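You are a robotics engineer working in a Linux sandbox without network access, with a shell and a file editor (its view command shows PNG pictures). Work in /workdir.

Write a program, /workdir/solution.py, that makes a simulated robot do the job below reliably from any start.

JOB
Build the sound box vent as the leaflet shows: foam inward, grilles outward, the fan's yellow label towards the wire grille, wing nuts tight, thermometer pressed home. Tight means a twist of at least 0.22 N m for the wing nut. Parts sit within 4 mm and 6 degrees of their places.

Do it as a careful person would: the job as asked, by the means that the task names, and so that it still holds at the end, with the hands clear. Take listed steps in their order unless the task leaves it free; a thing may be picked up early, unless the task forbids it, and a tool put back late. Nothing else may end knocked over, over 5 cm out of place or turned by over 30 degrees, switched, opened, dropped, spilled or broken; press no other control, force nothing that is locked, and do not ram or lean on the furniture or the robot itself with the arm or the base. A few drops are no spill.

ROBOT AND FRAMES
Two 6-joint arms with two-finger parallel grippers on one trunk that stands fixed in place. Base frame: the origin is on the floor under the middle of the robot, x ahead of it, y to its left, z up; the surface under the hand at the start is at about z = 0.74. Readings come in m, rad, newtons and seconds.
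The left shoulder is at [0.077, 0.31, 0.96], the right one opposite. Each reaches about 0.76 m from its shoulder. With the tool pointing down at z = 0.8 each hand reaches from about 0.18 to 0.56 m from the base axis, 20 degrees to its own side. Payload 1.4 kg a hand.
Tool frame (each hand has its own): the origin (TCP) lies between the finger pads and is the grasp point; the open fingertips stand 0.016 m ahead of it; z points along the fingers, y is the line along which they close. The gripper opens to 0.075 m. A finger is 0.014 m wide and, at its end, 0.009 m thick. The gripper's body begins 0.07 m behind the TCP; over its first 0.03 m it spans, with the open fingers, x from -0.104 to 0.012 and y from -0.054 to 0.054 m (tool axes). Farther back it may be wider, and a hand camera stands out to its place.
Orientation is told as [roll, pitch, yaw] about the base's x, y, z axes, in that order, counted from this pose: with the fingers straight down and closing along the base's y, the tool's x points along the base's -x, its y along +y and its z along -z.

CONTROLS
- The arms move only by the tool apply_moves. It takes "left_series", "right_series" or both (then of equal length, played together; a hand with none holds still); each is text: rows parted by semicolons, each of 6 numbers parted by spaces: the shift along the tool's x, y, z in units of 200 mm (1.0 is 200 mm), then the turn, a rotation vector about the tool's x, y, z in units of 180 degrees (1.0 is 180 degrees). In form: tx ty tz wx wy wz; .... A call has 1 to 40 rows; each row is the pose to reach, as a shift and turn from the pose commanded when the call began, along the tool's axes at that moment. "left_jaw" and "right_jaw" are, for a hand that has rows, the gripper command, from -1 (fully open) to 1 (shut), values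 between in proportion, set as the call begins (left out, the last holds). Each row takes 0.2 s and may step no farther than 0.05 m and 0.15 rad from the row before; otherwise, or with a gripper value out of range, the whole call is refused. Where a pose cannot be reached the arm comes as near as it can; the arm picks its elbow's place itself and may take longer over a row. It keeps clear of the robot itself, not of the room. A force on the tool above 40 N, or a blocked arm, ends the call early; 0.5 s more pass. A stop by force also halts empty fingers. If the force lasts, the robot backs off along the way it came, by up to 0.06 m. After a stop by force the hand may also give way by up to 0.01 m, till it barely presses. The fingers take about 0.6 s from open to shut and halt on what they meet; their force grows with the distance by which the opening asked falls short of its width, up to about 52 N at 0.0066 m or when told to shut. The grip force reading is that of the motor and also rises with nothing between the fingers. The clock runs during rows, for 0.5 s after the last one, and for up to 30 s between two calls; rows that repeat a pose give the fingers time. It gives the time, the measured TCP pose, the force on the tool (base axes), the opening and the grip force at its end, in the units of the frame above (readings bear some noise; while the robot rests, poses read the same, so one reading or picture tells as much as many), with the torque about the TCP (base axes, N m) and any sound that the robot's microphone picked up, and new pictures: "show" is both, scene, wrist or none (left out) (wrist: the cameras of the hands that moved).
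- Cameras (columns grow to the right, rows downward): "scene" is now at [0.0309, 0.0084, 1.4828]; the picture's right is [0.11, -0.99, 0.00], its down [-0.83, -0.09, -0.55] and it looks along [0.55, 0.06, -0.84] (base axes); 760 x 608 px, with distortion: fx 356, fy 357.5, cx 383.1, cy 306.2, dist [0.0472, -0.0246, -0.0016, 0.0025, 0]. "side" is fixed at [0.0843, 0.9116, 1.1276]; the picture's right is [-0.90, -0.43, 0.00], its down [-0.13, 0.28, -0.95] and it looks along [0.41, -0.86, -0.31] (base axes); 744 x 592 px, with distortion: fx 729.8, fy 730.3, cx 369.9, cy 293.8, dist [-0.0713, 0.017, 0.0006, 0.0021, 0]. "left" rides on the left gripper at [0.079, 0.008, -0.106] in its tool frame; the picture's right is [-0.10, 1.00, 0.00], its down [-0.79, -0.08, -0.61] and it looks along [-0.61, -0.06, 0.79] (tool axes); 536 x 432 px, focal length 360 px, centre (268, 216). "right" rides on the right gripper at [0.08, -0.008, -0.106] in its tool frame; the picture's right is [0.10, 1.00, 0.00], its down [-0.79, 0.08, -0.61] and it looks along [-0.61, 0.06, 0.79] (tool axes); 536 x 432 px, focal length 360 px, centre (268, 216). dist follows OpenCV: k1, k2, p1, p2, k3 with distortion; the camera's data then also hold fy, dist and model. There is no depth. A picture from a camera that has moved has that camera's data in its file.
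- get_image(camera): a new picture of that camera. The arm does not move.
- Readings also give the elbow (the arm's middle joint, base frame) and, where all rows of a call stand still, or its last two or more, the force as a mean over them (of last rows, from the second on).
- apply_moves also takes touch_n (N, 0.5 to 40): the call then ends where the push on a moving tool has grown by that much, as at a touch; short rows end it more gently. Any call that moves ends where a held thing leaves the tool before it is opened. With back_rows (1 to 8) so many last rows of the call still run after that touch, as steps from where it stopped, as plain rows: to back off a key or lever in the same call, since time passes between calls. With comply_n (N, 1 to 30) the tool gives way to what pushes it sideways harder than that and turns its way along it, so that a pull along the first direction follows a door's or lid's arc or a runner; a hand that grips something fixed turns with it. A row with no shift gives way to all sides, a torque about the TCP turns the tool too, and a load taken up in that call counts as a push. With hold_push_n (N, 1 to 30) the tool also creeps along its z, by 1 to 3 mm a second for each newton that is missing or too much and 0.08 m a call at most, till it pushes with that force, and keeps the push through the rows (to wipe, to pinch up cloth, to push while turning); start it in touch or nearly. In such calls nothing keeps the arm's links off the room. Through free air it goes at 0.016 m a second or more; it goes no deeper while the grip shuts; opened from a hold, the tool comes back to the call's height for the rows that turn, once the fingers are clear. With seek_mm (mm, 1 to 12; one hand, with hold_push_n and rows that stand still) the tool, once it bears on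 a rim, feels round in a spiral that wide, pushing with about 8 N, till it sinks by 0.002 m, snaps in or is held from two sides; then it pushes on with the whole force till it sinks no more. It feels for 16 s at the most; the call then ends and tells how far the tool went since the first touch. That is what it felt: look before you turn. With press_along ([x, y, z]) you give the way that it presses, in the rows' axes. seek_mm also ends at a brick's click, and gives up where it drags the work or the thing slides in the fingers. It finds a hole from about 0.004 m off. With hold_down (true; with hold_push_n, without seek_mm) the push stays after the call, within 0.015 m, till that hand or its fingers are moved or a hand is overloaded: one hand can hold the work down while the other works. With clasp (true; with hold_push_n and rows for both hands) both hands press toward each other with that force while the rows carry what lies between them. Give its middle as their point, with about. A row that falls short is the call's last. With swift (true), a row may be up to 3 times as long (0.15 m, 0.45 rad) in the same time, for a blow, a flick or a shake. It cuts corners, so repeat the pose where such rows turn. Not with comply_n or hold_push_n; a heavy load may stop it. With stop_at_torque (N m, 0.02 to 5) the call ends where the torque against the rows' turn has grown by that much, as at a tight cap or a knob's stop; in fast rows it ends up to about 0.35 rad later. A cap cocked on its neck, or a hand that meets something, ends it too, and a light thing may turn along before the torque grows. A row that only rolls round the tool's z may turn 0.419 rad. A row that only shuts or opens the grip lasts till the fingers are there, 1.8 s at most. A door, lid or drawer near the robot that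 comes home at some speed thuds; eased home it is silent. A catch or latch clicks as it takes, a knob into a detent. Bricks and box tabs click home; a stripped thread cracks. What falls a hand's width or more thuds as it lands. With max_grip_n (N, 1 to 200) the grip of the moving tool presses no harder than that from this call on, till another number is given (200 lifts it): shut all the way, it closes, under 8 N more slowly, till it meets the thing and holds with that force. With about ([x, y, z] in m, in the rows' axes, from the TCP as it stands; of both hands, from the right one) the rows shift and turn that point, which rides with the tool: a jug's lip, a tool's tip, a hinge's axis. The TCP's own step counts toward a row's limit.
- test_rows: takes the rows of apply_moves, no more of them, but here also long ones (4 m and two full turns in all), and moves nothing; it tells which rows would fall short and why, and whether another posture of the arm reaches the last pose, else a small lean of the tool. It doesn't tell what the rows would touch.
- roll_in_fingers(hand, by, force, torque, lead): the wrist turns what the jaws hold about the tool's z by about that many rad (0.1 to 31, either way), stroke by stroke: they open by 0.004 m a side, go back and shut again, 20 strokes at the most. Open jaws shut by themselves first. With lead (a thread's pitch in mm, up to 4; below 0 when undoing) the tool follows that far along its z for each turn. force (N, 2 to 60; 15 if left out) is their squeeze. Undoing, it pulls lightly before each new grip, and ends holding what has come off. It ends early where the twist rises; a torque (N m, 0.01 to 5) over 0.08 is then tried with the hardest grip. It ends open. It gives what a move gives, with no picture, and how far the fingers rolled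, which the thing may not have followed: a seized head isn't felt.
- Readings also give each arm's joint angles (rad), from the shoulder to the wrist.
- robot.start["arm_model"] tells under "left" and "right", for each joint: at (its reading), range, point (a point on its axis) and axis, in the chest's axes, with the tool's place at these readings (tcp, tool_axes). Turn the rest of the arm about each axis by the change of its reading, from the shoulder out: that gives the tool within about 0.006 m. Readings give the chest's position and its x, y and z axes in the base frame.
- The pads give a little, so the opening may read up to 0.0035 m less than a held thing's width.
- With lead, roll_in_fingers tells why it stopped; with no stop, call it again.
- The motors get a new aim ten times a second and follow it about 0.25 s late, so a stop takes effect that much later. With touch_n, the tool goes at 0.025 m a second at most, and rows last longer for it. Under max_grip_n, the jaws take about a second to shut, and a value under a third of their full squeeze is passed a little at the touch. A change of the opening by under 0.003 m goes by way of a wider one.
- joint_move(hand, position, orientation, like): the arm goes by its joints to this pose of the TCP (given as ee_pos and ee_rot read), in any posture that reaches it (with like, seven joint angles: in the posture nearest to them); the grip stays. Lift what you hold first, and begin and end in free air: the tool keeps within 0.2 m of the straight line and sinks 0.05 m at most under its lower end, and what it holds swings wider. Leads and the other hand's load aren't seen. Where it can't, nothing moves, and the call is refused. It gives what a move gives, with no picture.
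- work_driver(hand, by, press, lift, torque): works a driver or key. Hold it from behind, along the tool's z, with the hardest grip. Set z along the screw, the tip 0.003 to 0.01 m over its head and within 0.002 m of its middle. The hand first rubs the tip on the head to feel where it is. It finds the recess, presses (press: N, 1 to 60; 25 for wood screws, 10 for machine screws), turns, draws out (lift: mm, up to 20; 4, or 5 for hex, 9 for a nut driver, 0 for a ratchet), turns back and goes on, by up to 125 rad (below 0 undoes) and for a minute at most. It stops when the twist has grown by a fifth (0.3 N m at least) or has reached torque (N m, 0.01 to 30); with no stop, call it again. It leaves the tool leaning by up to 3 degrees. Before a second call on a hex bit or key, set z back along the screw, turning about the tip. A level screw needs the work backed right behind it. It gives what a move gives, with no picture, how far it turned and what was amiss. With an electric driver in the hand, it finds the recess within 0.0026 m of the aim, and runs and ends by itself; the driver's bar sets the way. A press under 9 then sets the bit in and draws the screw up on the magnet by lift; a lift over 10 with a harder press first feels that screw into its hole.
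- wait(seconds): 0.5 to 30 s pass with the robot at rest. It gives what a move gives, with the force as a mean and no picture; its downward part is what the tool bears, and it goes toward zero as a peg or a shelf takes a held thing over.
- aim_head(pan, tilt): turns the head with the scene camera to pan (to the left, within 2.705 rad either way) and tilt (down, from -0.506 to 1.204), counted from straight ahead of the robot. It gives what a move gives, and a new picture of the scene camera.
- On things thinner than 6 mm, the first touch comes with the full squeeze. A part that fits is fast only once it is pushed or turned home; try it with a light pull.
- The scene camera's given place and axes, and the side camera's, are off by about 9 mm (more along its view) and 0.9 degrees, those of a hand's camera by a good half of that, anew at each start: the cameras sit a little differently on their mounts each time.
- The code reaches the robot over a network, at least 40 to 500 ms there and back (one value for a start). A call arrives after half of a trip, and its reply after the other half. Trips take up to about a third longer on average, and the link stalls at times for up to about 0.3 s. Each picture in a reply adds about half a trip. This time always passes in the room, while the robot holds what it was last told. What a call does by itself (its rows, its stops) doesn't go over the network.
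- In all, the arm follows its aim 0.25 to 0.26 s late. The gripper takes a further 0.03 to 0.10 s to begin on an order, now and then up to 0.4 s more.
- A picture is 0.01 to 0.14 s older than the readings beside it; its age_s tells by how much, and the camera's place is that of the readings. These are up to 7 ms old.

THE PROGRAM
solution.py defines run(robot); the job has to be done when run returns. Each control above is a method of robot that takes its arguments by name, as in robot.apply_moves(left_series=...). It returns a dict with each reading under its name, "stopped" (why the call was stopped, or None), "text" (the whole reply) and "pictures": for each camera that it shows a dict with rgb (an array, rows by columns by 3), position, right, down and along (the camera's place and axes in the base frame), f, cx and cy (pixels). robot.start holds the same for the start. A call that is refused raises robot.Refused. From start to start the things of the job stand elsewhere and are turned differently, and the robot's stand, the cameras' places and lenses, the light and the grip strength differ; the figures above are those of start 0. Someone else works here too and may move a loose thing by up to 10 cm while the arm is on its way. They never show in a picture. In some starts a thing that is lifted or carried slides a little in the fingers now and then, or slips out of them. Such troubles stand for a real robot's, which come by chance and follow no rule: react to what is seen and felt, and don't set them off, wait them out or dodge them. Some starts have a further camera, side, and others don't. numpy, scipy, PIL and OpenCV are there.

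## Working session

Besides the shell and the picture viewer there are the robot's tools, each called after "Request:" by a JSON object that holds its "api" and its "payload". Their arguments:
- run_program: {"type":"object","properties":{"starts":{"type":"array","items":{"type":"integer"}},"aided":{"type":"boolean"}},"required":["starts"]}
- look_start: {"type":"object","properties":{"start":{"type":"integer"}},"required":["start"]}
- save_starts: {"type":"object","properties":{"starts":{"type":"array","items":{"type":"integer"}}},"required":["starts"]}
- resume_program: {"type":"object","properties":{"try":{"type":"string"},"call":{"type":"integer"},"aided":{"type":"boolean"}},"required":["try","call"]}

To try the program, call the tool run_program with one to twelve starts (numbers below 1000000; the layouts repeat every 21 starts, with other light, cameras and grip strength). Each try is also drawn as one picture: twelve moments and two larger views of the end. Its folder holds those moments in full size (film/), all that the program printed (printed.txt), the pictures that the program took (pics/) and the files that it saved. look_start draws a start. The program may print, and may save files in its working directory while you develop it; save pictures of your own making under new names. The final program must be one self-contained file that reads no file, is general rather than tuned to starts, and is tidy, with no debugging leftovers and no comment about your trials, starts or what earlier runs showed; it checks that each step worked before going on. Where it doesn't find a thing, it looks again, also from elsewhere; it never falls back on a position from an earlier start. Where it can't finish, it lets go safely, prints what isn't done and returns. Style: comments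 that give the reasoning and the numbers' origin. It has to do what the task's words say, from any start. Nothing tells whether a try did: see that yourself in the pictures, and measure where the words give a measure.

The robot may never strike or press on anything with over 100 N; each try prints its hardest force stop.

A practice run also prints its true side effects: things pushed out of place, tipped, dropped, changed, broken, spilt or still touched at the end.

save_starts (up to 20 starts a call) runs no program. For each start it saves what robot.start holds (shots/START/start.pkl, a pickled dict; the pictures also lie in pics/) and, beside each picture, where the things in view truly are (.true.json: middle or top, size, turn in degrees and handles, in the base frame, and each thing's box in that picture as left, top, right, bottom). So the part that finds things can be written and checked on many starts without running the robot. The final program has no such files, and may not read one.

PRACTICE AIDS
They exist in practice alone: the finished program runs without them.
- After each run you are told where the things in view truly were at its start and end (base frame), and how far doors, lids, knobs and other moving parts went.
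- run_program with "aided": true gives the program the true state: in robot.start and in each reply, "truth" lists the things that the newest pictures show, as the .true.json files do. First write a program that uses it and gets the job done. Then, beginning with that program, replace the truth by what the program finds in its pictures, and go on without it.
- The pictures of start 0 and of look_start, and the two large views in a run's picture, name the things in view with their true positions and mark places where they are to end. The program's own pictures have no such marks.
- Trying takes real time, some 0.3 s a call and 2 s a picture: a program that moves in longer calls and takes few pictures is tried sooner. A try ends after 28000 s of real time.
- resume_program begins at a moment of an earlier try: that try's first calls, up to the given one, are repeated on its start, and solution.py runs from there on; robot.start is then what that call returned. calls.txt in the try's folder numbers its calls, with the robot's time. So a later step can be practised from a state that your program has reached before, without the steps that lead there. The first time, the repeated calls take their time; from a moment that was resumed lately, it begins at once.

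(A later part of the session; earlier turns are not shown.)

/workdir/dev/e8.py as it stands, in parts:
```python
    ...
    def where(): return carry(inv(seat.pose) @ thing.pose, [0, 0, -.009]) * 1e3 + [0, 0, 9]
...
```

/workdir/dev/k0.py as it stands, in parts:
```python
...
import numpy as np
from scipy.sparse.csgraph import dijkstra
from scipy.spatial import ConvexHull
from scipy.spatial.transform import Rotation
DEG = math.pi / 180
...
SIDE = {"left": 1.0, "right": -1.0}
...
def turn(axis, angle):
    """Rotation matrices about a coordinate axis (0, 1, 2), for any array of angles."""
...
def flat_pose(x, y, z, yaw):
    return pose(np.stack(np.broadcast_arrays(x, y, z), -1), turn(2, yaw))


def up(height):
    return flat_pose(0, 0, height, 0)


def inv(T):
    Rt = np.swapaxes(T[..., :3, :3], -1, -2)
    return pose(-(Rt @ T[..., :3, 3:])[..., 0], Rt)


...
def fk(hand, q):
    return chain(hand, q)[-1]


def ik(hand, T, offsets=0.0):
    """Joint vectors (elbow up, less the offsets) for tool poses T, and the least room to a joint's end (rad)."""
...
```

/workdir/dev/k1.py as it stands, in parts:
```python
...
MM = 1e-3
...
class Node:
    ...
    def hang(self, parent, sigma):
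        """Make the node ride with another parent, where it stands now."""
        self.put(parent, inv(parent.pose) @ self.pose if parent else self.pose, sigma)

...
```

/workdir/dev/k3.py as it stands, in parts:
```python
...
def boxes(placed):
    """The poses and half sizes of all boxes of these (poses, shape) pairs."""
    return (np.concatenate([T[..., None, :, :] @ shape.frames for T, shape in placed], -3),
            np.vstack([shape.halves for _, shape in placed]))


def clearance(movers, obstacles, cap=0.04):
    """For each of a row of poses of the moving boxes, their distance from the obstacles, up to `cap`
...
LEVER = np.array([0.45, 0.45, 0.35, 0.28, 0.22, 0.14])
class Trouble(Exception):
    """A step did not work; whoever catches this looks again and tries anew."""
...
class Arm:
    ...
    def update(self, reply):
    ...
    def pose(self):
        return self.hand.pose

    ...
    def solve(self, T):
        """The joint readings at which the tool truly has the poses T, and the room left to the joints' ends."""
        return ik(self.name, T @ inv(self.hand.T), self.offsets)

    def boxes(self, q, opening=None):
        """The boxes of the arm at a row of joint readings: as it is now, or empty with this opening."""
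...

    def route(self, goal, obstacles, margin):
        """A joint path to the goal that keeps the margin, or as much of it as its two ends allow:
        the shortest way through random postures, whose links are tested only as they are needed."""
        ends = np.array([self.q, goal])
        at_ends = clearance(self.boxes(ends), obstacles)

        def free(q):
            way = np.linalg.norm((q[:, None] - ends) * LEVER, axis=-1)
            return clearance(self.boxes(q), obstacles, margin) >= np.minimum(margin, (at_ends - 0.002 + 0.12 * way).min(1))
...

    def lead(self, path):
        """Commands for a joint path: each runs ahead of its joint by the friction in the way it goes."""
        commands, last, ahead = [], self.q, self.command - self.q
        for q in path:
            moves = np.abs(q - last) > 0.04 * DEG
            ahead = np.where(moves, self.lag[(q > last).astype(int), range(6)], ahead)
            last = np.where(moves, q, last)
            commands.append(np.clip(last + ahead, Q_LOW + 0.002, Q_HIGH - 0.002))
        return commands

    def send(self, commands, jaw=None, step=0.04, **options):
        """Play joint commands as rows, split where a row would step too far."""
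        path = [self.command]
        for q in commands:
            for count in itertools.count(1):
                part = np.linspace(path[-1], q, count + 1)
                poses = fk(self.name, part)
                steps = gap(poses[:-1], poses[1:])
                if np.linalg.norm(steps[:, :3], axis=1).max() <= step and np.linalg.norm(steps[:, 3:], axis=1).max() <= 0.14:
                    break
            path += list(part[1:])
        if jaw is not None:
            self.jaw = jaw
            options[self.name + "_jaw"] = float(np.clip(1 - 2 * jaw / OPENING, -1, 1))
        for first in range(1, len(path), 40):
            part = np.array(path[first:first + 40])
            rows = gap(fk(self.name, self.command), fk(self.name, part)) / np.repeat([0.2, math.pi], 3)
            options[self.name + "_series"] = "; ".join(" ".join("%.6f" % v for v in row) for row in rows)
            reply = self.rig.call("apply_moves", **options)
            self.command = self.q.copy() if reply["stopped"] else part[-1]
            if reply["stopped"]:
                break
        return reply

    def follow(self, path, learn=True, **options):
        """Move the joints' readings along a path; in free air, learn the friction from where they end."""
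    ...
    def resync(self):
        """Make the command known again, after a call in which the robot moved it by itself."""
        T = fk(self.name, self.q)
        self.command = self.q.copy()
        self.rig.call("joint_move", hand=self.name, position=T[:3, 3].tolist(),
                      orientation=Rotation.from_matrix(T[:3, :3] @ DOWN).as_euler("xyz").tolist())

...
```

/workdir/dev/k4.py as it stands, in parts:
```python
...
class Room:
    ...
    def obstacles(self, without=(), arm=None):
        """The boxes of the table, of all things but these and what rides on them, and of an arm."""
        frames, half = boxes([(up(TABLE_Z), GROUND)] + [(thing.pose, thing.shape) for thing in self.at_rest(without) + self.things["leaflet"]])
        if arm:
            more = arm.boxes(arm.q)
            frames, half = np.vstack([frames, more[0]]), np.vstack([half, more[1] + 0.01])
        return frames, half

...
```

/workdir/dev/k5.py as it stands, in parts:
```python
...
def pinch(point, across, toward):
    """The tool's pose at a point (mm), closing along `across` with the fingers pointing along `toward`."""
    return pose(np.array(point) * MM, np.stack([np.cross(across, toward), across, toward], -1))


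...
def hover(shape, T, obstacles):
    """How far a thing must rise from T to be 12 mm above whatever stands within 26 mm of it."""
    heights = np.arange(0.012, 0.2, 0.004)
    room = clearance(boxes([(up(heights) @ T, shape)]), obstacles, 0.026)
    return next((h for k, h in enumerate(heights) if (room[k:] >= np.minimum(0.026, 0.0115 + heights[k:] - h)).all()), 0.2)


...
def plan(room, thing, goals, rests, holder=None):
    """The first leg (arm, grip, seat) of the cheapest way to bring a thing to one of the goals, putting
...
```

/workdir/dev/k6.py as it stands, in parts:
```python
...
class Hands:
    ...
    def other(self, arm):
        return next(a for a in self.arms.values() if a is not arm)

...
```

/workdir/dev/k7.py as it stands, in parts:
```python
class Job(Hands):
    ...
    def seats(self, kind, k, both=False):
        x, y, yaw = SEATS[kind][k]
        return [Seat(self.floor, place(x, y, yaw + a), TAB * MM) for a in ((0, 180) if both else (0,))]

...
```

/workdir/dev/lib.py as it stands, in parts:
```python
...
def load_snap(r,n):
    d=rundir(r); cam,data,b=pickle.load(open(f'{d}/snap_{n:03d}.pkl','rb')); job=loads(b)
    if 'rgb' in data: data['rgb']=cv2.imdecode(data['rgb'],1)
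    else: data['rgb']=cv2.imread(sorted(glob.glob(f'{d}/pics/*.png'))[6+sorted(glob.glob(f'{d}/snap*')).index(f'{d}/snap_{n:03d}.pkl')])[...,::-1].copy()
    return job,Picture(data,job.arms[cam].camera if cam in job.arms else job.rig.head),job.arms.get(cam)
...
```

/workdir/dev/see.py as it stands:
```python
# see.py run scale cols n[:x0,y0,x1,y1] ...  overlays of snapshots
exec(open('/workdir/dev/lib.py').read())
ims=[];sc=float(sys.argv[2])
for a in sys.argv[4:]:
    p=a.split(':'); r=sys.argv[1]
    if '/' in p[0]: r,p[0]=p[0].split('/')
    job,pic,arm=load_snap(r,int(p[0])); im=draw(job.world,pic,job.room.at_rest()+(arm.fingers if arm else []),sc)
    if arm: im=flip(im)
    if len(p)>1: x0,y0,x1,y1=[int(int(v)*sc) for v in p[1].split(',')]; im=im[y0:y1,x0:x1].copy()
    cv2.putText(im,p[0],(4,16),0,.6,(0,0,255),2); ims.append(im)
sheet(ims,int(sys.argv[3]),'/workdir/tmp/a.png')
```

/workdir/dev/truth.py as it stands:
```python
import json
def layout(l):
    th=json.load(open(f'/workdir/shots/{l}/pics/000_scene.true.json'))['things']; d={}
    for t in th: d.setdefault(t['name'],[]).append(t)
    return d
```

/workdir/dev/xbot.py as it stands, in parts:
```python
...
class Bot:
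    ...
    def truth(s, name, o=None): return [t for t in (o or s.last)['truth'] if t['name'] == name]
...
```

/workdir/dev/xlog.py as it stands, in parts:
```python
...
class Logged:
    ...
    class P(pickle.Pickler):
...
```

View /workdir/runs/009_start47/film.png

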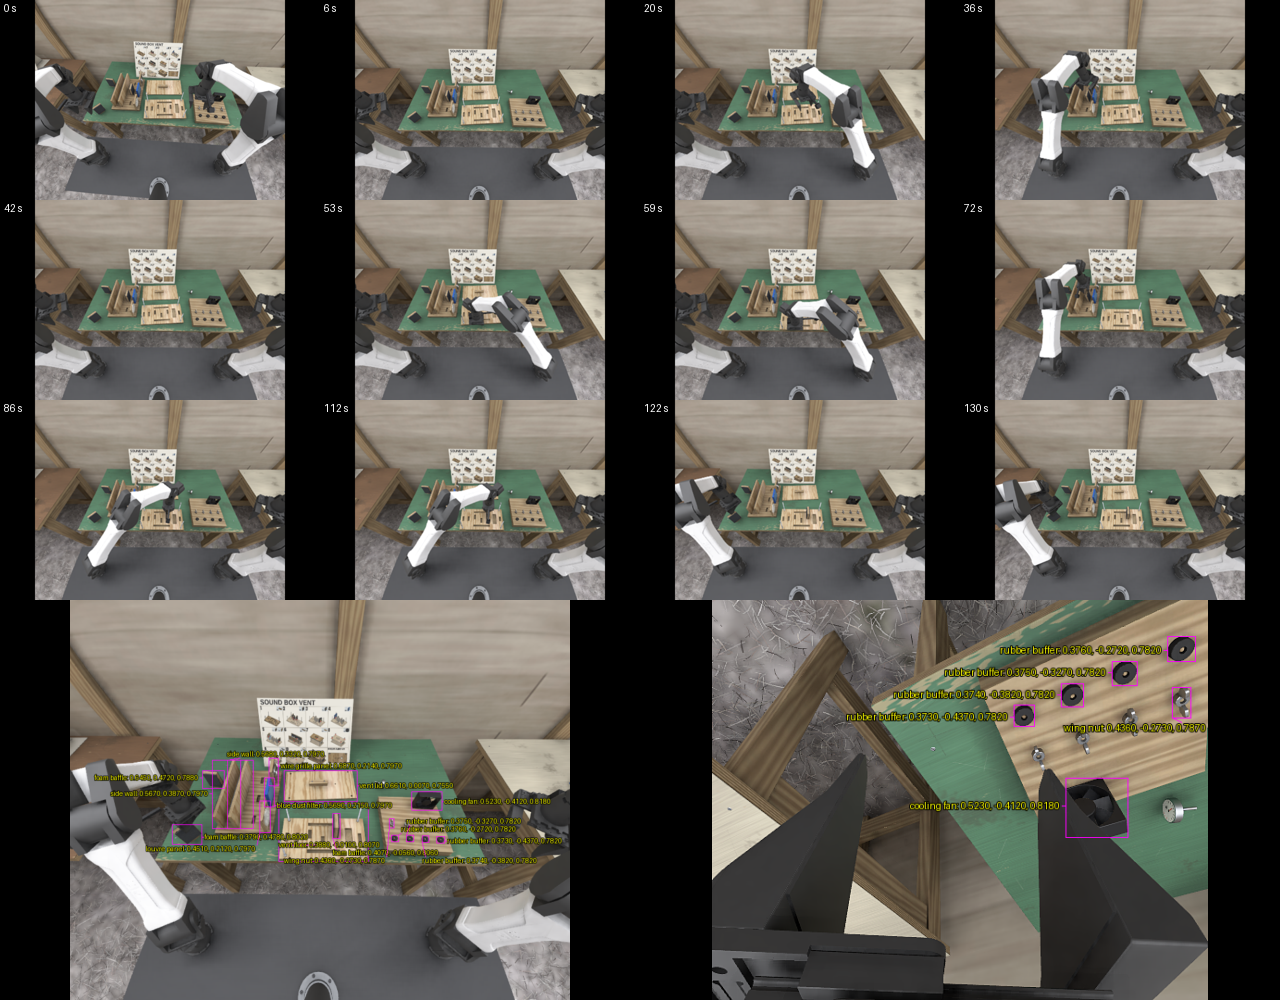

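```bash
cd /workdir; export OMP_NUM_THREADS=1 OPENBLAS_NUM_THREADS=1; cat > tmp/d1.py <<'E'
exec(open('/workdir/dev/lib.py').read())
log=pickle.load(open('runs/009_start47/log.pkl','rb'))
job,pic,arm=load_snap('009',55)
th=job.room.things['baffle'][1]
arm.update(log[60][3]); th.hang(arm.grasp,np.zeros(6)); arm.held=th; arm.update(log[61][3]); arm.jaw=0
arm_,grip,seat=plan(job.room,th,job.seats('baffle',1,True),[],arm)
h=hover(th.shape,seat.pose,job.room.obstacles([th])); print(h)
goal,room=arm.solve(up(h)@seat.pose@inv(th.pose)@arm.pose); print(arm.q,goal,room)
ob=job.room.obstacles([th],job.other(arm))
print(clearance(arm.boxes(np.array([arm.q,goal])),ob))
for q in (arm.q,goal):
    above,room=arm.solve(up(np.linspace(0.0,0.14,8))@fk('left',q+arm.offsets)); print(room,clearance(arm.boxes(above),ob))
for m in (.025,.014,.007):
    t=time.time(); p=arm.route(goal,ob,m); print(m,p and len(p),time.time()-t)
E
python tmp/d1.py; python dev/see.py 009 1.2 2 38 012/33; head -30 runs/012_start47/out.txt | cut -c1-200
```

```text
  plan baffle ((left [0.6 0.3 78.0] [0.0 0.0 -1.0] 2)) 2.27 3
0.024
[ 0.41  0.52  1.74  0.86  0.   -1.08] [-0.71  0.85  1.11  1.17 -0.    0.74] 0.3064823213726968
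[0.01 0.01]
[0.56 0.54 0.53 0.47 0.39 0.32 0.24 0.16] [0.01 0.03 0.04 0.04 0.04 0.04 0.04 0.04]
[ 0.31  0.28  0.21  0.13  0.03 -0.09 -0.3  -0.33] [0.01 0.03 0.03 0.03 0.04 0.04 0.04 0.04]
0.025 None 5.441971302032471
0.014 None 5.111622095108032
0.007 None 5.229304552078247
== step 3  call 30 cpu 0.73
  plan baffle ((left [0.0 0.0 75.0] [0.3 0.0 -1.0] 1)) 2.54 2
   route 0.025 1
   route 0.025 1
   glance left 0.30 0.61 [-1.9 -2.6 -1.6] [0.4 0.1 -0.2]
      @33
   confirm baffle 0.80 9143.60 0.88 [-0.4 0.3 -0.1] [0.2 0.4 0.0]
   width 0.0201 0.021
   grip off [0.3 1.5 0.5] [-0.2 -0.0 -0.0]
   route 0.025 3
   glance left 0.34 0.77 [1.8 2.3 3.3] [-0.6 -0.1 -0.1]
      @42
   confirm baffle 0.86 13533.16 0.93 [1.4 0.3 -0.6] [0.2 -0.7 -0.1]
   glance left 0.33 0.78 [1.5 0.6 0.4] [-0.1 0.0 0.3]
      @44
   confirm baffle 0.84 13519.42 0.91 [0.0 -0.0 -0.1] [-0.0 0.0 0.0]
   !! 48 stopped stopped in row 2 (left hand): it sank and bears again, or is held from two sides; the commanded pose is now the measured one
TRIAL A [-0.5 1.9] [-0.9 3.3 9.4] [-1.2 1.6 7.9] [1.3 -3.7 -0.6] [2.0 -2.4 -1.7] [0.5 0.2 1.9] 14.90
   glance left 0.35 0.76 [2.0 1.2 1.6] [-0.4 0.1 0.0]
      @52
   confirm baffle 0.84 13521.30 0.94 [-0.0 -0.1 0.0] [-0.1 -0.0 -0.0]
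TRIAL B [-1.0 1.7] [-3.9 -1.6 15.6] [-1.8 -2.7 7.5] [1.6 -1.3 5.9] [0.8 -3.8 -1.1] [-3.6 1.0 1.1] 8.20
   glance left 0.35 0.77 [1.1 3.3 3.0] [-0.5 0.1 -0.2]
      @59
   confirm baffle 0.84 13533.14 0.93 [-0.1 -0.1 0.0] [-0.0 0.1 -0.0]
TRIAL C [1.7 -1.1] [4.5 -2.3 14.8] [2.3 -0.1 7.1] [0.4 -2.0 -1.0] [2.5 -0.4 -2.4] [-1.1 1.7 -0.5] 9.30
   glance left 0.35 0.77 [2.6 0.7 2.0] [-0.3 0.2 0.1]
      @66
   confirm baffle 0.86 13513.74 0.94 [0.1 0.0 -0.0] [-0.0 -0.0 0.1]
TRIAL A [1.6 1.2] [1.4 0.9 12.2] [2.4 0.6 6.2] [1.0 -2.2 -1.5] [2.4 -1.5 -2.2] [-0.8 1.1 3.2] 24.80
```

View /workdir/tmp/a.png

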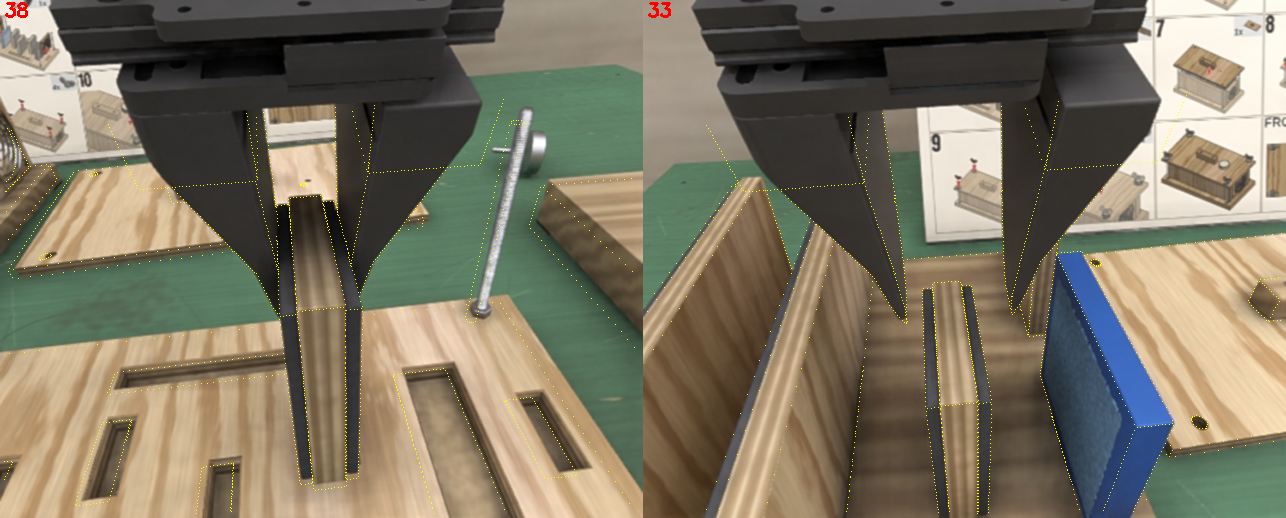

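```bash
cd /workdir; python - <<'E'
import pickle,glob,collections
keys=collections.Counter(); ex={}
for f in glob.glob('runs/*/log.pkl'):
    try: L=pickle.load(open(f,'rb'))
    except Exception as e: continue
    for e in L:
        o=e[-1]
        if isinstance(o,dict):
            for k in o: keys[k]+=1; ex[k]=o[k]
            if o.get('stopped'): keys['S:'+o['stopped'][:140]]+=1
for k,v in keys.items(): print(v,k,str(ex.get(k))[:200].replace('\n',' | '))
E
grep -rh "reach" runs/*/printed.txt runs/*/out.txt 2>/dev/null | sort | uniq -c | sort -rn | head -5 | cut -c1-300; cat dev/xbot.py | head -60; ls shots | tr '\n' ' '
```

```text
1046 stopped None
1046 text t: 401.1 | left_ee_pos: [0.379, -0.0134, 0.8322] | left_ee_rot: [-0.028, -0.28, 0.032] | left_wrist_force: [-0.2, 0.0, 1.7] | left_wrist_torque: [-0.03, 0.04, 0.0] | left_grip_width: 0.0201 | left_grasp_force: 52
857 t 401.1
857 left_ee_pos [0.379, -0.0134, 0.8322]
857 left_ee_rot [-0.028, -0.28, 0.032]
857 left_wrist_force [-0.2, 0.0, 1.7]
857 left_wrist_torque [-0.03, 0.04, 0.0]
857 left_grip_width 0.0201
857 left_grasp_force 52.6
857 left_joint angles [0.775, 0.693, 0.0, 1.47, 0.763, 1.752, 0.782]
857 left_elbow [0.1978, 0.1671, 1.1592]
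857 right_ee_pos [0.2453, -0.475, 1.0217]
857 right_ee_rot [0.007, -0.091, -0.513]
857 right_wrist_force [-0.1, 0.5, 0.4]
857 right_wrist_torque [0.0, -0.02, -0.01]
857 right_grip_width 0.0752
857 right_grasp_force 0.1
857 right_joint angles [-0.737, 0.03, 0.0, 1.618, 1.407, 1.543, -0.223]
857 right_elbow [0.0817, -0.3199, 1.2233]
857 chest position [0.0001, -0.0001, 0.9601]
857 chest axes [[1.0, 0.0, 0.0], [0.0, 1.0, 0.0], [0.0, 0.0, 1.0]]
857 head pan, tilt [0.0, 0.948]
762 truth [{'name': 'vent floor', 'centre': [0.374, -0.063, 0.807], 'size': [0.32, 0.17, 0.134], 'yaw': -83.0, 'tilt': 0, 'foot_top_z': [0.74, 0.874]}, {'name': 'side wall', 'centre': [0.448, 0.345, 0.797], 'si
512 pictures {}
14 arm_model {'left': {'at': [-0.41923, 0.10804, 0.0, 1.69227, 1.35176, 1.58371, -0.40788], 'range': [[-2.58309, 3.01942], [-1.53589, 2.05949], [0.0, 0.0], [0.03491, 3.05433], [-1.53589, 1.53589], [0.03491, 3.1066
495 left joints allow a turn about the tool's z of [2.967, -1.222]
314 right joints allow a turn about the tool's z of [2.443, -1.92]
189 taken 
64 left_mean force [-0.86, 0.81, 8.52]
64 right_mean force [0.02, 0.0, -0.02]
11 left hand out of reach, approached as far as the arm can row 3 (row 3: joint 4 at its end (1 is at the shoulder); short by 0.032 m and 0.0 rad)
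1 stopped in row 5 (left hand) the held thing left the tool; the commanded pose is now the measured one
1 S:stopped in row 5 (left hand): the held thing left the tool; the commanded pose is now the measured one None
2 stops so far 1, the hardest at 40 N
2 stopped in row 2 (left hand) it sank and bears again, or is held from two sides; the commanded pose is now the measured one
1 S:stopped in row 2 (left hand): the force on the tool passed its limit at 40 N (the readings are from after the stop); the commanded pose is n None
8 the left tool went since the first touch [-0.0028, 0.0008, 0.001]
6 right hand out of reach, approached as far as the arm can row 2 (row 2: joint 4 at its end (1 is at the shoulder); short by 0.01 m and 0.0 rad)
1 S:stopped in row 2 (left hand): it sank and bears again, or is held from two sides; the commanded pose is now the measured one None
      2 unreachable left [0.42 0.16 0.98] [-0.33  0.65  0.96  1.53 -0.    0.33]
      1 unreachable right [ 0.53 -0.41  0.93] [-0.28  1.15  0.24  1.7  -0.07 -0.94]
      1 unreachable right [ 0.53 -0.41  0.93] [-0.22  1.16  0.24  1.66  0.02  0.22]
      1 unreachable left [0.574 0.324 0.97 ] [ 0.05  1.08  0.24  1.56 -0.01 -0.03]
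      1 unreachable left [0.574 0.324 0.95 ] [ 0.05  1.11  0.24  1.53 -0.01 -0.03]
import pickle
FRICTION = np.array([0.4, 1.3, 0.9, 0.7, 0.9, 0.9]) * DEG
class Bot:
    def __init__(s, robot):
        s.r = robot; s.last = robot.start; s.log = [('start', {}, robot.start)]
        s.cmd = {h: s.q(h) for h in SIDE}
    def call(s, name, **k):
        o = getattr(s.r, name)(**k)
        if 'left_ee_pos' in o: s.last = o
        s.log.append((name, k, o)); return o
    def T(s, h): return pose(s.last[h + '_ee_pos'], Rotation.from_euler('xyz', s.last[h + '_ee_rot']).as_matrix() @ DOWN)
    def q(s, h): return ik(h, s.T(h))[0]
    def jm(s, h, T):
        e = Rotation.from_matrix(T[:3, :3] @ DOWN).as_euler('xyz')
        o = s.call('joint_move', hand=h, position=[float(v) for v in T[:3, 3]], orientation=[float(v) for v in e])
        s.cmd[h] = ik(h, T)[0]; return o
    def goq(s, h, q, jaw=None, hold=0, step=.04, **k):
        q0 = s.cmd[h]; T0 = fk(h, q0)
        n = 1
        while True:
            Ts = fk(h, q0 + np.linspace(0, 1, n + 1)[:, None] * (q - q0))
            d = gap(Ts[:-1], Ts[1:])
            if np.linalg.norm(d[:, :3], axis=1).max() <= step and np.linalg.norm(d[:, 3:], axis=1).max() <= .13: break
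            n += 1
        rows = gap(T0, Ts[1:]) / np.array([.2] * 3 + [np.pi] * 3)
        rows = np.vstack([rows] + [rows[-1:]] * hold)
        if jaw is not None: k[h + '_jaw'] = jaw
        k[h + '_series'] = '; '.join(' '.join('%.6f' % v for v in r) for r in rows)
        o = s.call('apply_moves', **k); s.cmd[h] = np.array(q)
        say(len(s.log) - 1, h, fk(h, q)[:3, 3].round(3), 'dq', ((q - s.q(h)) / DEG).round(2), 'dp', ((s.T(h) - fk(h, q))[:3, 3] * 1e3).round(1), o['stopped'], o[h + '_wrist_force'], o[h + '_grip_width'], o['t'])
        return o
    def go(s, h, T, **k):
        q, room = ik(h, T)
        if room < 0.02: say('unreachable', h, T[:3, 3], q.round(2)); return None
        return s.goq(h, q, **k)
    def save(s): pickle.dump(s.log, open('log.pkl', 'wb'))
    def line(s, h, T, n=None, **k):
        T0 = fk(h, s.cmd[h]); d = gap(T0, T)
        n = n or int(max(1, np.ceil(np.linalg.norm(d[:3]) / .02), np.ceil(np.linalg.norm(d[3:]) / .1)))
        rows = np.linspace(0, 1, n + 1)[1:, None] * d / np.array([.2] * 3 + [np.pi] * 3)
        rows = np.vstack([rows] + [rows[-1:]] * k.pop('hold', 0))
        if 'jaw' in k: k[h + '_jaw'] = k.pop('jaw')
        k[h + '_series'] = '; '.join(' '.join('%.6f' % v for v in r) for r in rows)
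        o = s.call('apply_moves', **k); s.cmd[h] = q = ik(h, T)[0]
        say(len(s.log) - 1, h, T[:3, 3].round(4), 'dq', ((q - s.q(h)) / DEG).round(2), 'dp', ((s.T(h) - T)[:3, 3] * 1e3).round(1), o['stopped'], o[h + '_wrist_force'], o[h + '_wrist_torque'], o[h + '_grip_width'], o[h + '_grasp_force'], o['t'], o.get('sound', ''))
        return o
    def truth(s, name, o=None): return [t for t in (o or s.last)['truth'] if t['name'] == name]
def say(*a):
    with open('out.txt', 'a') as f: print(*a, file=f)
def opening(w): return 1 - 2 * w / .075
0 1 10 11 12 13 14 15 16 17 18 19 2 20 21 22 23 24 25 26 27 28 29 3 30 31 32 33 34 35 36 37 38 39 4 5 6 7 8 9 
```

```bash
cd /workdir; export OMP_NUM_THREADS=1 OPENBLAS_NUM_THREADS=1; python - <<'E'
import re
s=open('dev/k3.py').read()
a=s.index('    def route(self'); b=s.index('    def lead(self')
s=s[:a]+'''    def route(self, goal, obstacles, margin=0.025):
        """A joint path to the goal: straight up, along the straight joint line raised over whatever
        is in its way, and straight down. On a table higher is always safer, so no search is needed."""
        line = np.linspace(self.q, goal, 3 + int(np.linalg.norm((goal - self.q) * LEVER) / 0.03))
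        tools, layers, stuck = fk(self.name, line + self.offsets) @ self.hand.T, [line], False
        for height in np.arange(1, 19) * 0.015:
            q, room = self.solve(up(height) @ tools)
            # Where the tool cannot rise as it is turned, the shoulder alone lifts it on.
            stuck = stuck | (room < 0.02)
            layers.append(np.where(stuck[:, None], layers[-1] - np.eye(6)[1] * 0.015 / LEVER[1], q))
        layers = np.array(layers)
        room = clearance(self.boxes(layers.reshape(-1, 6)), obstacles, margin).reshape(len(layers), -1)
        room = np.minimum.accumulate(room[::-1])[::-1]
        if room[-1].min() < 0.006:
            raise Trouble("no free way")
        need, n = (room >= room[-1] - 0.001).argmax(0), np.arange(len(line))
        level = np.max([np.interp(n, [i, j], need[[i, j]], 0, 0) for i, j in itertools.combinations(n, 2)], 0)
        across = [[np.interp(level[k], range(len(layers)), joint) for joint in layers[:, k].T] for k in n]
        # The arm follows 0.25 s late, so it rests at the two corners not to cut them.
        return list(np.vstack([layers[need[0]:0:-2, 0][::-1], across[0 if need[0] else 1:], layers[need[-1]:0:-2, -1], line[-1:]]))

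'''+s[b:]
s=s.replace('''            self.command = self.q.copy() if reply["stopped"] else part[-1]
            if reply["stopped"]:
                break
''','''            self.command = self.q.copy() if reply["stopped"] else part[-1]
            if reply["stopped"]:
                break
            if "hold_push_n" in options or "out of reach" in reply["text"]:
                self.resync()
''')
open('dev/k3.py','w').write(s)
s=open('dev/k0.py').read().replace('from scipy.sparse.csgraph import dijkstra\n',''); open('dev/k0.py','w').write(s)
s=open('tmp/d1.py').read(); s=s[:s.index('for m in')]+'''t=time.time(); p=arm.route(goal,ob); print(time.time()-t); p=np.array(p)
print(np.c_[fk('left',p)[:,:3,3]*1e3,p*100,clearance(arm.boxes(p),ob)*1e3].round())
'''
open('tmp/d1.py','w').write(s)
E
python tmp/d1.py | tail -40
```

```text
  plan baffle ((left [0.6 0.3 78.0] [0.0 0.0 -1.0] 2)) 2.27 3
0.024
[ 0.41  0.52  1.74  0.86  0.   -1.08] [-0.71  0.85  1.11  1.17 -0.    0.74] 0.3064823213726968
[0.01 0.01]
[0.56 0.54 0.53 0.47 0.39 0.32 0.24 0.16] [0.01 0.03 0.04 0.04 0.04 0.04 0.04 0.04]
[ 0.31  0.28  0.21  0.13  0.03 -0.09 -0.3  -0.33] [0.01 0.03 0.03 0.03 0.04 0.04 0.04 0.04]
0.1515941619873047
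[[ 379.  481.  853.   41.   50.  171.   91.    0. -108.   28.]
 [ 379.  481.  853.   41.   50.  171.   91.    0. -108.   28.]
 [ 390.  464.  889.   36.   47.  160.  104.    0. -100.   40.]
 [ 400.  446.  925.   31.   46.  147.  119.    0.  -92.   26.]
 [ 409.  428.  961.   26.   48.  130.  134.    0.  -84.   31.]
 [ 417.  409.  964.   21.   50.  126.  136.    0.  -77.   33.]
 [ 424.  389.  966.   16.   52.  122.  138.    0.  -69.   35.]
 [ 431.  369.  968.   12.   54.  118.  140.    0.  -61.   37.]
 [ 436.  348.  970.    7.   56.  114.  142.    0.  -53.   39.]
 [ 441.  326.  972.    2.   58.  110.  144.    0.  -45.   40.]
 [ 444.  304.  974.   -3.   60.  105.  146.    0.  -37.   40.]
 [ 446.  282.  975.   -8.   60.  105.  145.    0.  -29.   40.]
 [ 447.  259.  977.  -13.   62.  102.  146.    0.  -21.   40.]
 [ 447.  237.  978.  -18.   64.   98.  148.    0.  -13.   40.]
 [ 446.  214.  980.  -23.   66.   94.  150.    0.   -5.   40.]
 [ 443.  191.  980.  -27.   63.   98.  145.   -0.    3.   40.]
 [ 440.  168.  982.  -32.   65.   94.  147.   -0.   11.   31.]
 [ 436.  144.  984.  -37.   67.   90.  149.   -0.   19.   27.]
 [ 430.  122.  985.  -42.   69.   86.  150.   -0.   26.   28.]
 [ 424.   98.  971.  -47.   70.   91.  145.   -0.   34.   26.]
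 [ 416.   76.  953.  -52.   77.   87.  147.   -0.   42.   40.]
 [ 407.   54.  934.  -57.   80.   89.  143.   -0.   50.   40.]
 [ 396.   32.  913.  -62.   80.   96.  136.   -0.   58.   40.]
 [ 385.   10.  893.  -67.   82.  102.  129.   -0.   66.   40.]
 [ 372.  -10.  873.  -71.   84.  106.  122.   -0.   74.   25.]
 [ 372.  -10.  873.  -71.   84.  106.  122.   -0.   74.   25.]
 [ 372.  -10.  858.  -71.   85.  111.  117.   -0.   74.   15.]]
```

```bash
cd /workdir; python - <<'E'
import json,glob,collections
d=collections.defaultdict(list)
for f in glob.glob('shots/*/pics/*.true.json'):
    l=int(f.split('/')[1])%21
    for t in json.load(open(f))['things']:
        if 'thermo' in t['name']: d[l].append(t)
for l in range(21):
    exec(open('dev/truth.py').read()); L=layout(l)
    t=d[l][0] if d[l] else None
    print(l, t and (t['centre'],t['size'],t['yaw'],t['tilt'],t['foot_top_z']), '| fan',[(t['centre'],t['tilt']) for t in L.get('cooling fan',[])],'| baf y',[t['centre'][1] for t in L['foam baffle']])
E
```

```text
0 None | fan [([0.611, -0.365, 0.818], 0)] | baf y [0.269, 0.308, 0.515]
1 None | fan [([0.58, -0.194, 0.818], 0)] | baf y [0.343, 0.331, 0.533]
2 None | fan [([0.509, -0.355, 0.818], 0)] | baf y [0.386, 0.12, 0.086]
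3 None | fan [([0.439, -0.204, 0.818], 0)] | baf y [0.359, 0.359, 0.603]
4 None | fan [([0.592, -0.201, 0.818], 0)] | baf y [0.379, 0.603, 0.383]
5 None | fan [([0.523, -0.412, 0.818], 0)] | baf y [0.477, 0.272, 0.472]
6 None | fan [([0.57, -0.203, 0.818], 0)] | baf y [0.323, 0.516, 0.557]
7 None | fan [([0.568, -0.386, 0.818], 0)] | baf y [0.424, 0.438, 0.237]
8 None | fan [([0.535, -0.297, 0.818], 0)] | baf y [0.241, 0.224, 0.193]
9 None | fan [([0.47, -0.463, 0.818], 0)] | baf y [0.268, 0.266, 0.266]
10 None | fan [([0.547, -0.162, 0.818], 0)] | baf y [0.382, 0.572, 0.354]
11 None | fan [([0.368, -0.255, 0.818], 0)] | baf y [0.383, 0.577, 0.378]
12 None | fan [([0.431, -0.265, 0.752], 90)] | baf y [0.292, 0.295, 0.492]
13 None | fan [([0.548, -0.375, 0.818], 0)] | baf y [0.229, 0.23, 0.434]
14 None | fan [([0.493, -0.426, 0.818], 0)] | baf y [0.408, 0.223, 0.414]
15 None | fan [([0.449, -0.264, 0.818], 0)] | baf y [0.325, 0.307, 0.243]
16 None | fan [([0.509, -0.18, 0.818], 0)] | baf y [0.511, 0.318, 0.525]
17 None | fan [([0.488, -0.395, 0.818], 0)] | baf y [0.282, 0.497, 0.186]
18 None | fan [([0.616, -0.328, 0.818], 0)] | baf y [0.139, 0.184, 0.41]
19 None | fan [([0.603, -0.208, 0.818], 0)] | baf y [0.4, 0.605, 0.342]
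20 None | fan [([0.64, -0.372, 0.818], 0)] | baf y [0.219, 0.437, 0.413]
```

```bash
cd /workdir; python - <<'E'
import cv2,numpy as np,glob
ims=[]
for l in range(21):
    im=cv2.imread(f'shots/{l}/pics/000_scene.png'); 
    import json; exec(open('dev/truth.py').read()); L=layout(l); c=json.load(open(f'shots/{l}/pics/000_scene.json'))
    R=np.array([c['right'],c['down'],c['along']]); p=np.array(L['cooling fan'][0]['centre']); p=np.array([.48,-.36,.76]); q=R@(p-c['position']); u=int(q[0]/q[2]*c['f']+c['cx']); v=int(q[1]/q[2]*c['f']+c['cy'])
    im=cv2.copyMakeBorder(im,200,200,200,200,0)[v+200-95:v+200+75,u+200-105:u+200+115]; im=cv2.resize(im,None,fx=1.3,fy=1.3,interpolation=cv2.INTER_CUBIC); cv2.putText(im,str(l),(4,18),0,.7,(0,0,255),2); ims.append(im)
ims+= [ims[0]*0]*3
cv2.imwrite('tmp/a.png',np.vstack([np.hstack(ims[i:i+6]) for i in range(0,24,6)]))
E
```

```text
(no output)
```

View /workdir/tmp/a.png

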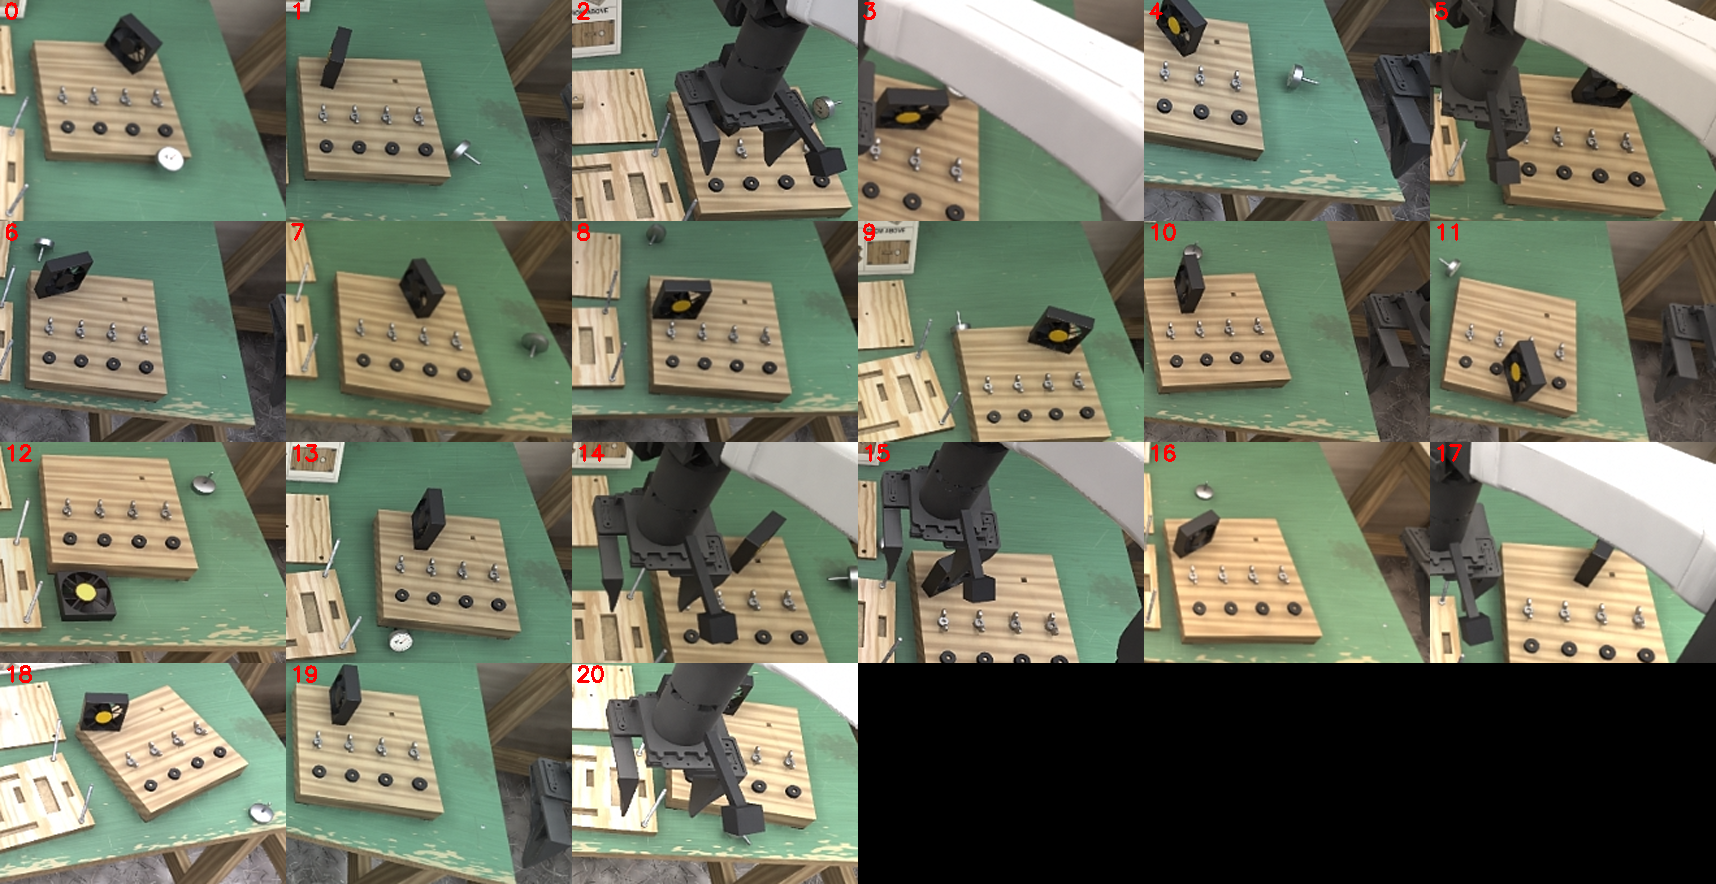

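```bash
cd /workdir; export OMP_NUM_THREADS=1 OPENBLAS_NUM_THREADS=1; cat > tmp/d2.py <<'E'
exec(open('/workdir/dev/lib.py').read()); exec(open('dev/truth.py').read())
for l in range(21):
    L=layout(l); t=L['vent lid'][0]; f=L['vent floor'][0]; c=t['centre']; P=flat_pose(c[0],c[1],.74,t['yaw']*DEG); s=np.sign(P[0,1])
    out=[]
    for mode in ('pinch','pinch20','rake'):
        best=None
        for roll in range(0,50,2):
            for hand in SIDE:
              for flip in(1,-1):
                for pitch in range(-32,33,4):
                  for x in ((0,) if mode!='pinch20' else (-25,15)):
                    if mode=='rake':
                        if abs(pitch)>8: continue
                        R=turn(0,s*roll*DEG)@turn(1,pitch*DEG); T=P@pinch((-8,s*14,27),R@[flip,0,0],R@[0,0,-1])
                    else:
                        R=turn(0,s*roll*DEG)@turn(1,pitch*DEG); T=P@pose(np.array([x,0,19])*MM)@pinch(R@[0,0,12],R@[0,flip,0],R@[0,0,-1])
                    r=min(ik(hand,T)[1],ik(hand,up(.025)@T)[1])
                    if r>.03 and (best is None or (roll,abs(pitch))<best[:2]): best=(roll,abs(pitch),hand[0],flip)
            if best: break
        out.append(best)
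    print(l,c[:2],t['yaw'],'floor',f['centre'][:2],f['yaw'],out)
E
python tmp/d2.py
```

```text
0 [0.605, -0.003] 92.0 floor [0.369, -0.012] -93.0 [(6, 32, 'l', 1), (6, 28, 'l', 1), (34, 8, 'r', 1)]
1 [0.64, 0.05] -90.0 floor [0.434, 0.05] -88.0 [(16, 20, 'l', -1), (14, 24, 'l', -1), (38, 4, 'l', -1)]
2 [0.585, -0.098] -93.0 floor [0.385, -0.1] -90.0 [(0, 16, 'r', 1), (0, 12, 'r', 1), (20, 8, 'r', -1)]
3 [0.59, 0.1] -90.0 floor [0.385, 0.1] -90.0 [(0, 24, 'l', -1), (0, 20, 'l', -1), (20, 8, 'l', -1)]
4 [0.671, 0.107] -89.0 floor [0.471, 0.109] -86.0 [(22, 8, 'l', -1), (20, 16, 'l', -1), (40, 4, 'l', -1)]
5 [0.661, 0.007] -87.0 floor [0.433, -0.01] -86.0 [(22, 28, 'l', -1), (20, 28, 'l', -1), (48, 8, 'l', -1)]
6 [0.707, 0.044] -94.0 floor [0.461, 0.033] -90.0 [(36, 28, 'l', 1), (34, 32, 'l', 1), None]
7 [0.698, -0.047] -86.0 floor [0.495, -0.028] -90.0 [(34, 12, 'r', 1), (32, 32, 'r', -1), None]
8 [0.699, -0.058] -96.0 floor [0.484, -0.036] -90.0 [(30, 16, 'r', 1), (28, 16, 'r', 1), None]
9 [0.59, -0.05] -90.0 floor [0.377, -0.087] -81.0 [(0, 32, 'r', 1), (0, 32, 'r', 1), (26, 8, 'r', -1)]
10 [0.66, 0.121] -90.0 floor [0.408, 0.112] -92.0 [(18, 16, 'l', -1), (18, 8, 'l', -1), (36, 4, 'l', -1)]
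11 [0.636, 0.105] -89.0 floor [0.443, 0.062] -92.0 [(12, 20, 'l', -1), (12, 12, 'l', -1), (32, 4, 'l', -1)]
12 [0.691, -0.003] -87.0 floor [0.456, -0.028] -90.0 [(34, 20, 'l', -1), (30, 24, 'l', -1), None]
13 [0.587, -0.055] -92.0 floor [0.374, -0.063] -83.0 [(0, 24, 'r', 1), (0, 20, 'r', 1), (26, 8, 'r', -1)]
14 [0.624, -0.06] -90.0 floor [0.354, -0.087] -91.0 [(10, 28, 'r', 1), (10, 24, 'r', 1), (34, 8, 'r', -1)]
15 [0.59, 0.0] -90.0 floor [0.376, -0.026] -92.0 [(4, 28, 'l', -1), (2, 32, 'l', -1), (30, 8, 'l', -1)]
16 [0.64, 0.05] -90.0 floor [0.435, 0.05] -90.0 [(16, 20, 'l', -1), (14, 24, 'l', -1), (38, 4, 'l', -1)]
17 [0.59, 0.0] -90.0 floor [0.373, -0.006] -92.0 [(4, 28, 'l', -1), (2, 32, 'l', -1), (30, 8, 'l', -1)]
18 [0.707, -0.105] -91.0 floor [0.48, -0.092] -84.0 [(30, 32, 'r', -1), (30, 12, 'r', 1), None]
19 [0.705, 0.12] -92.0 floor [0.461, 0.094] 93.0 [(30, 28, 'l', 1), (30, 0, 'l', -1), (48, 4, 'l', -1)]
20 [0.692, -0.08] -91.0 floor [0.475, -0.088] -93.0 [(28, 16, 'r', 1), (28, 8, 'r', 1), None]
```

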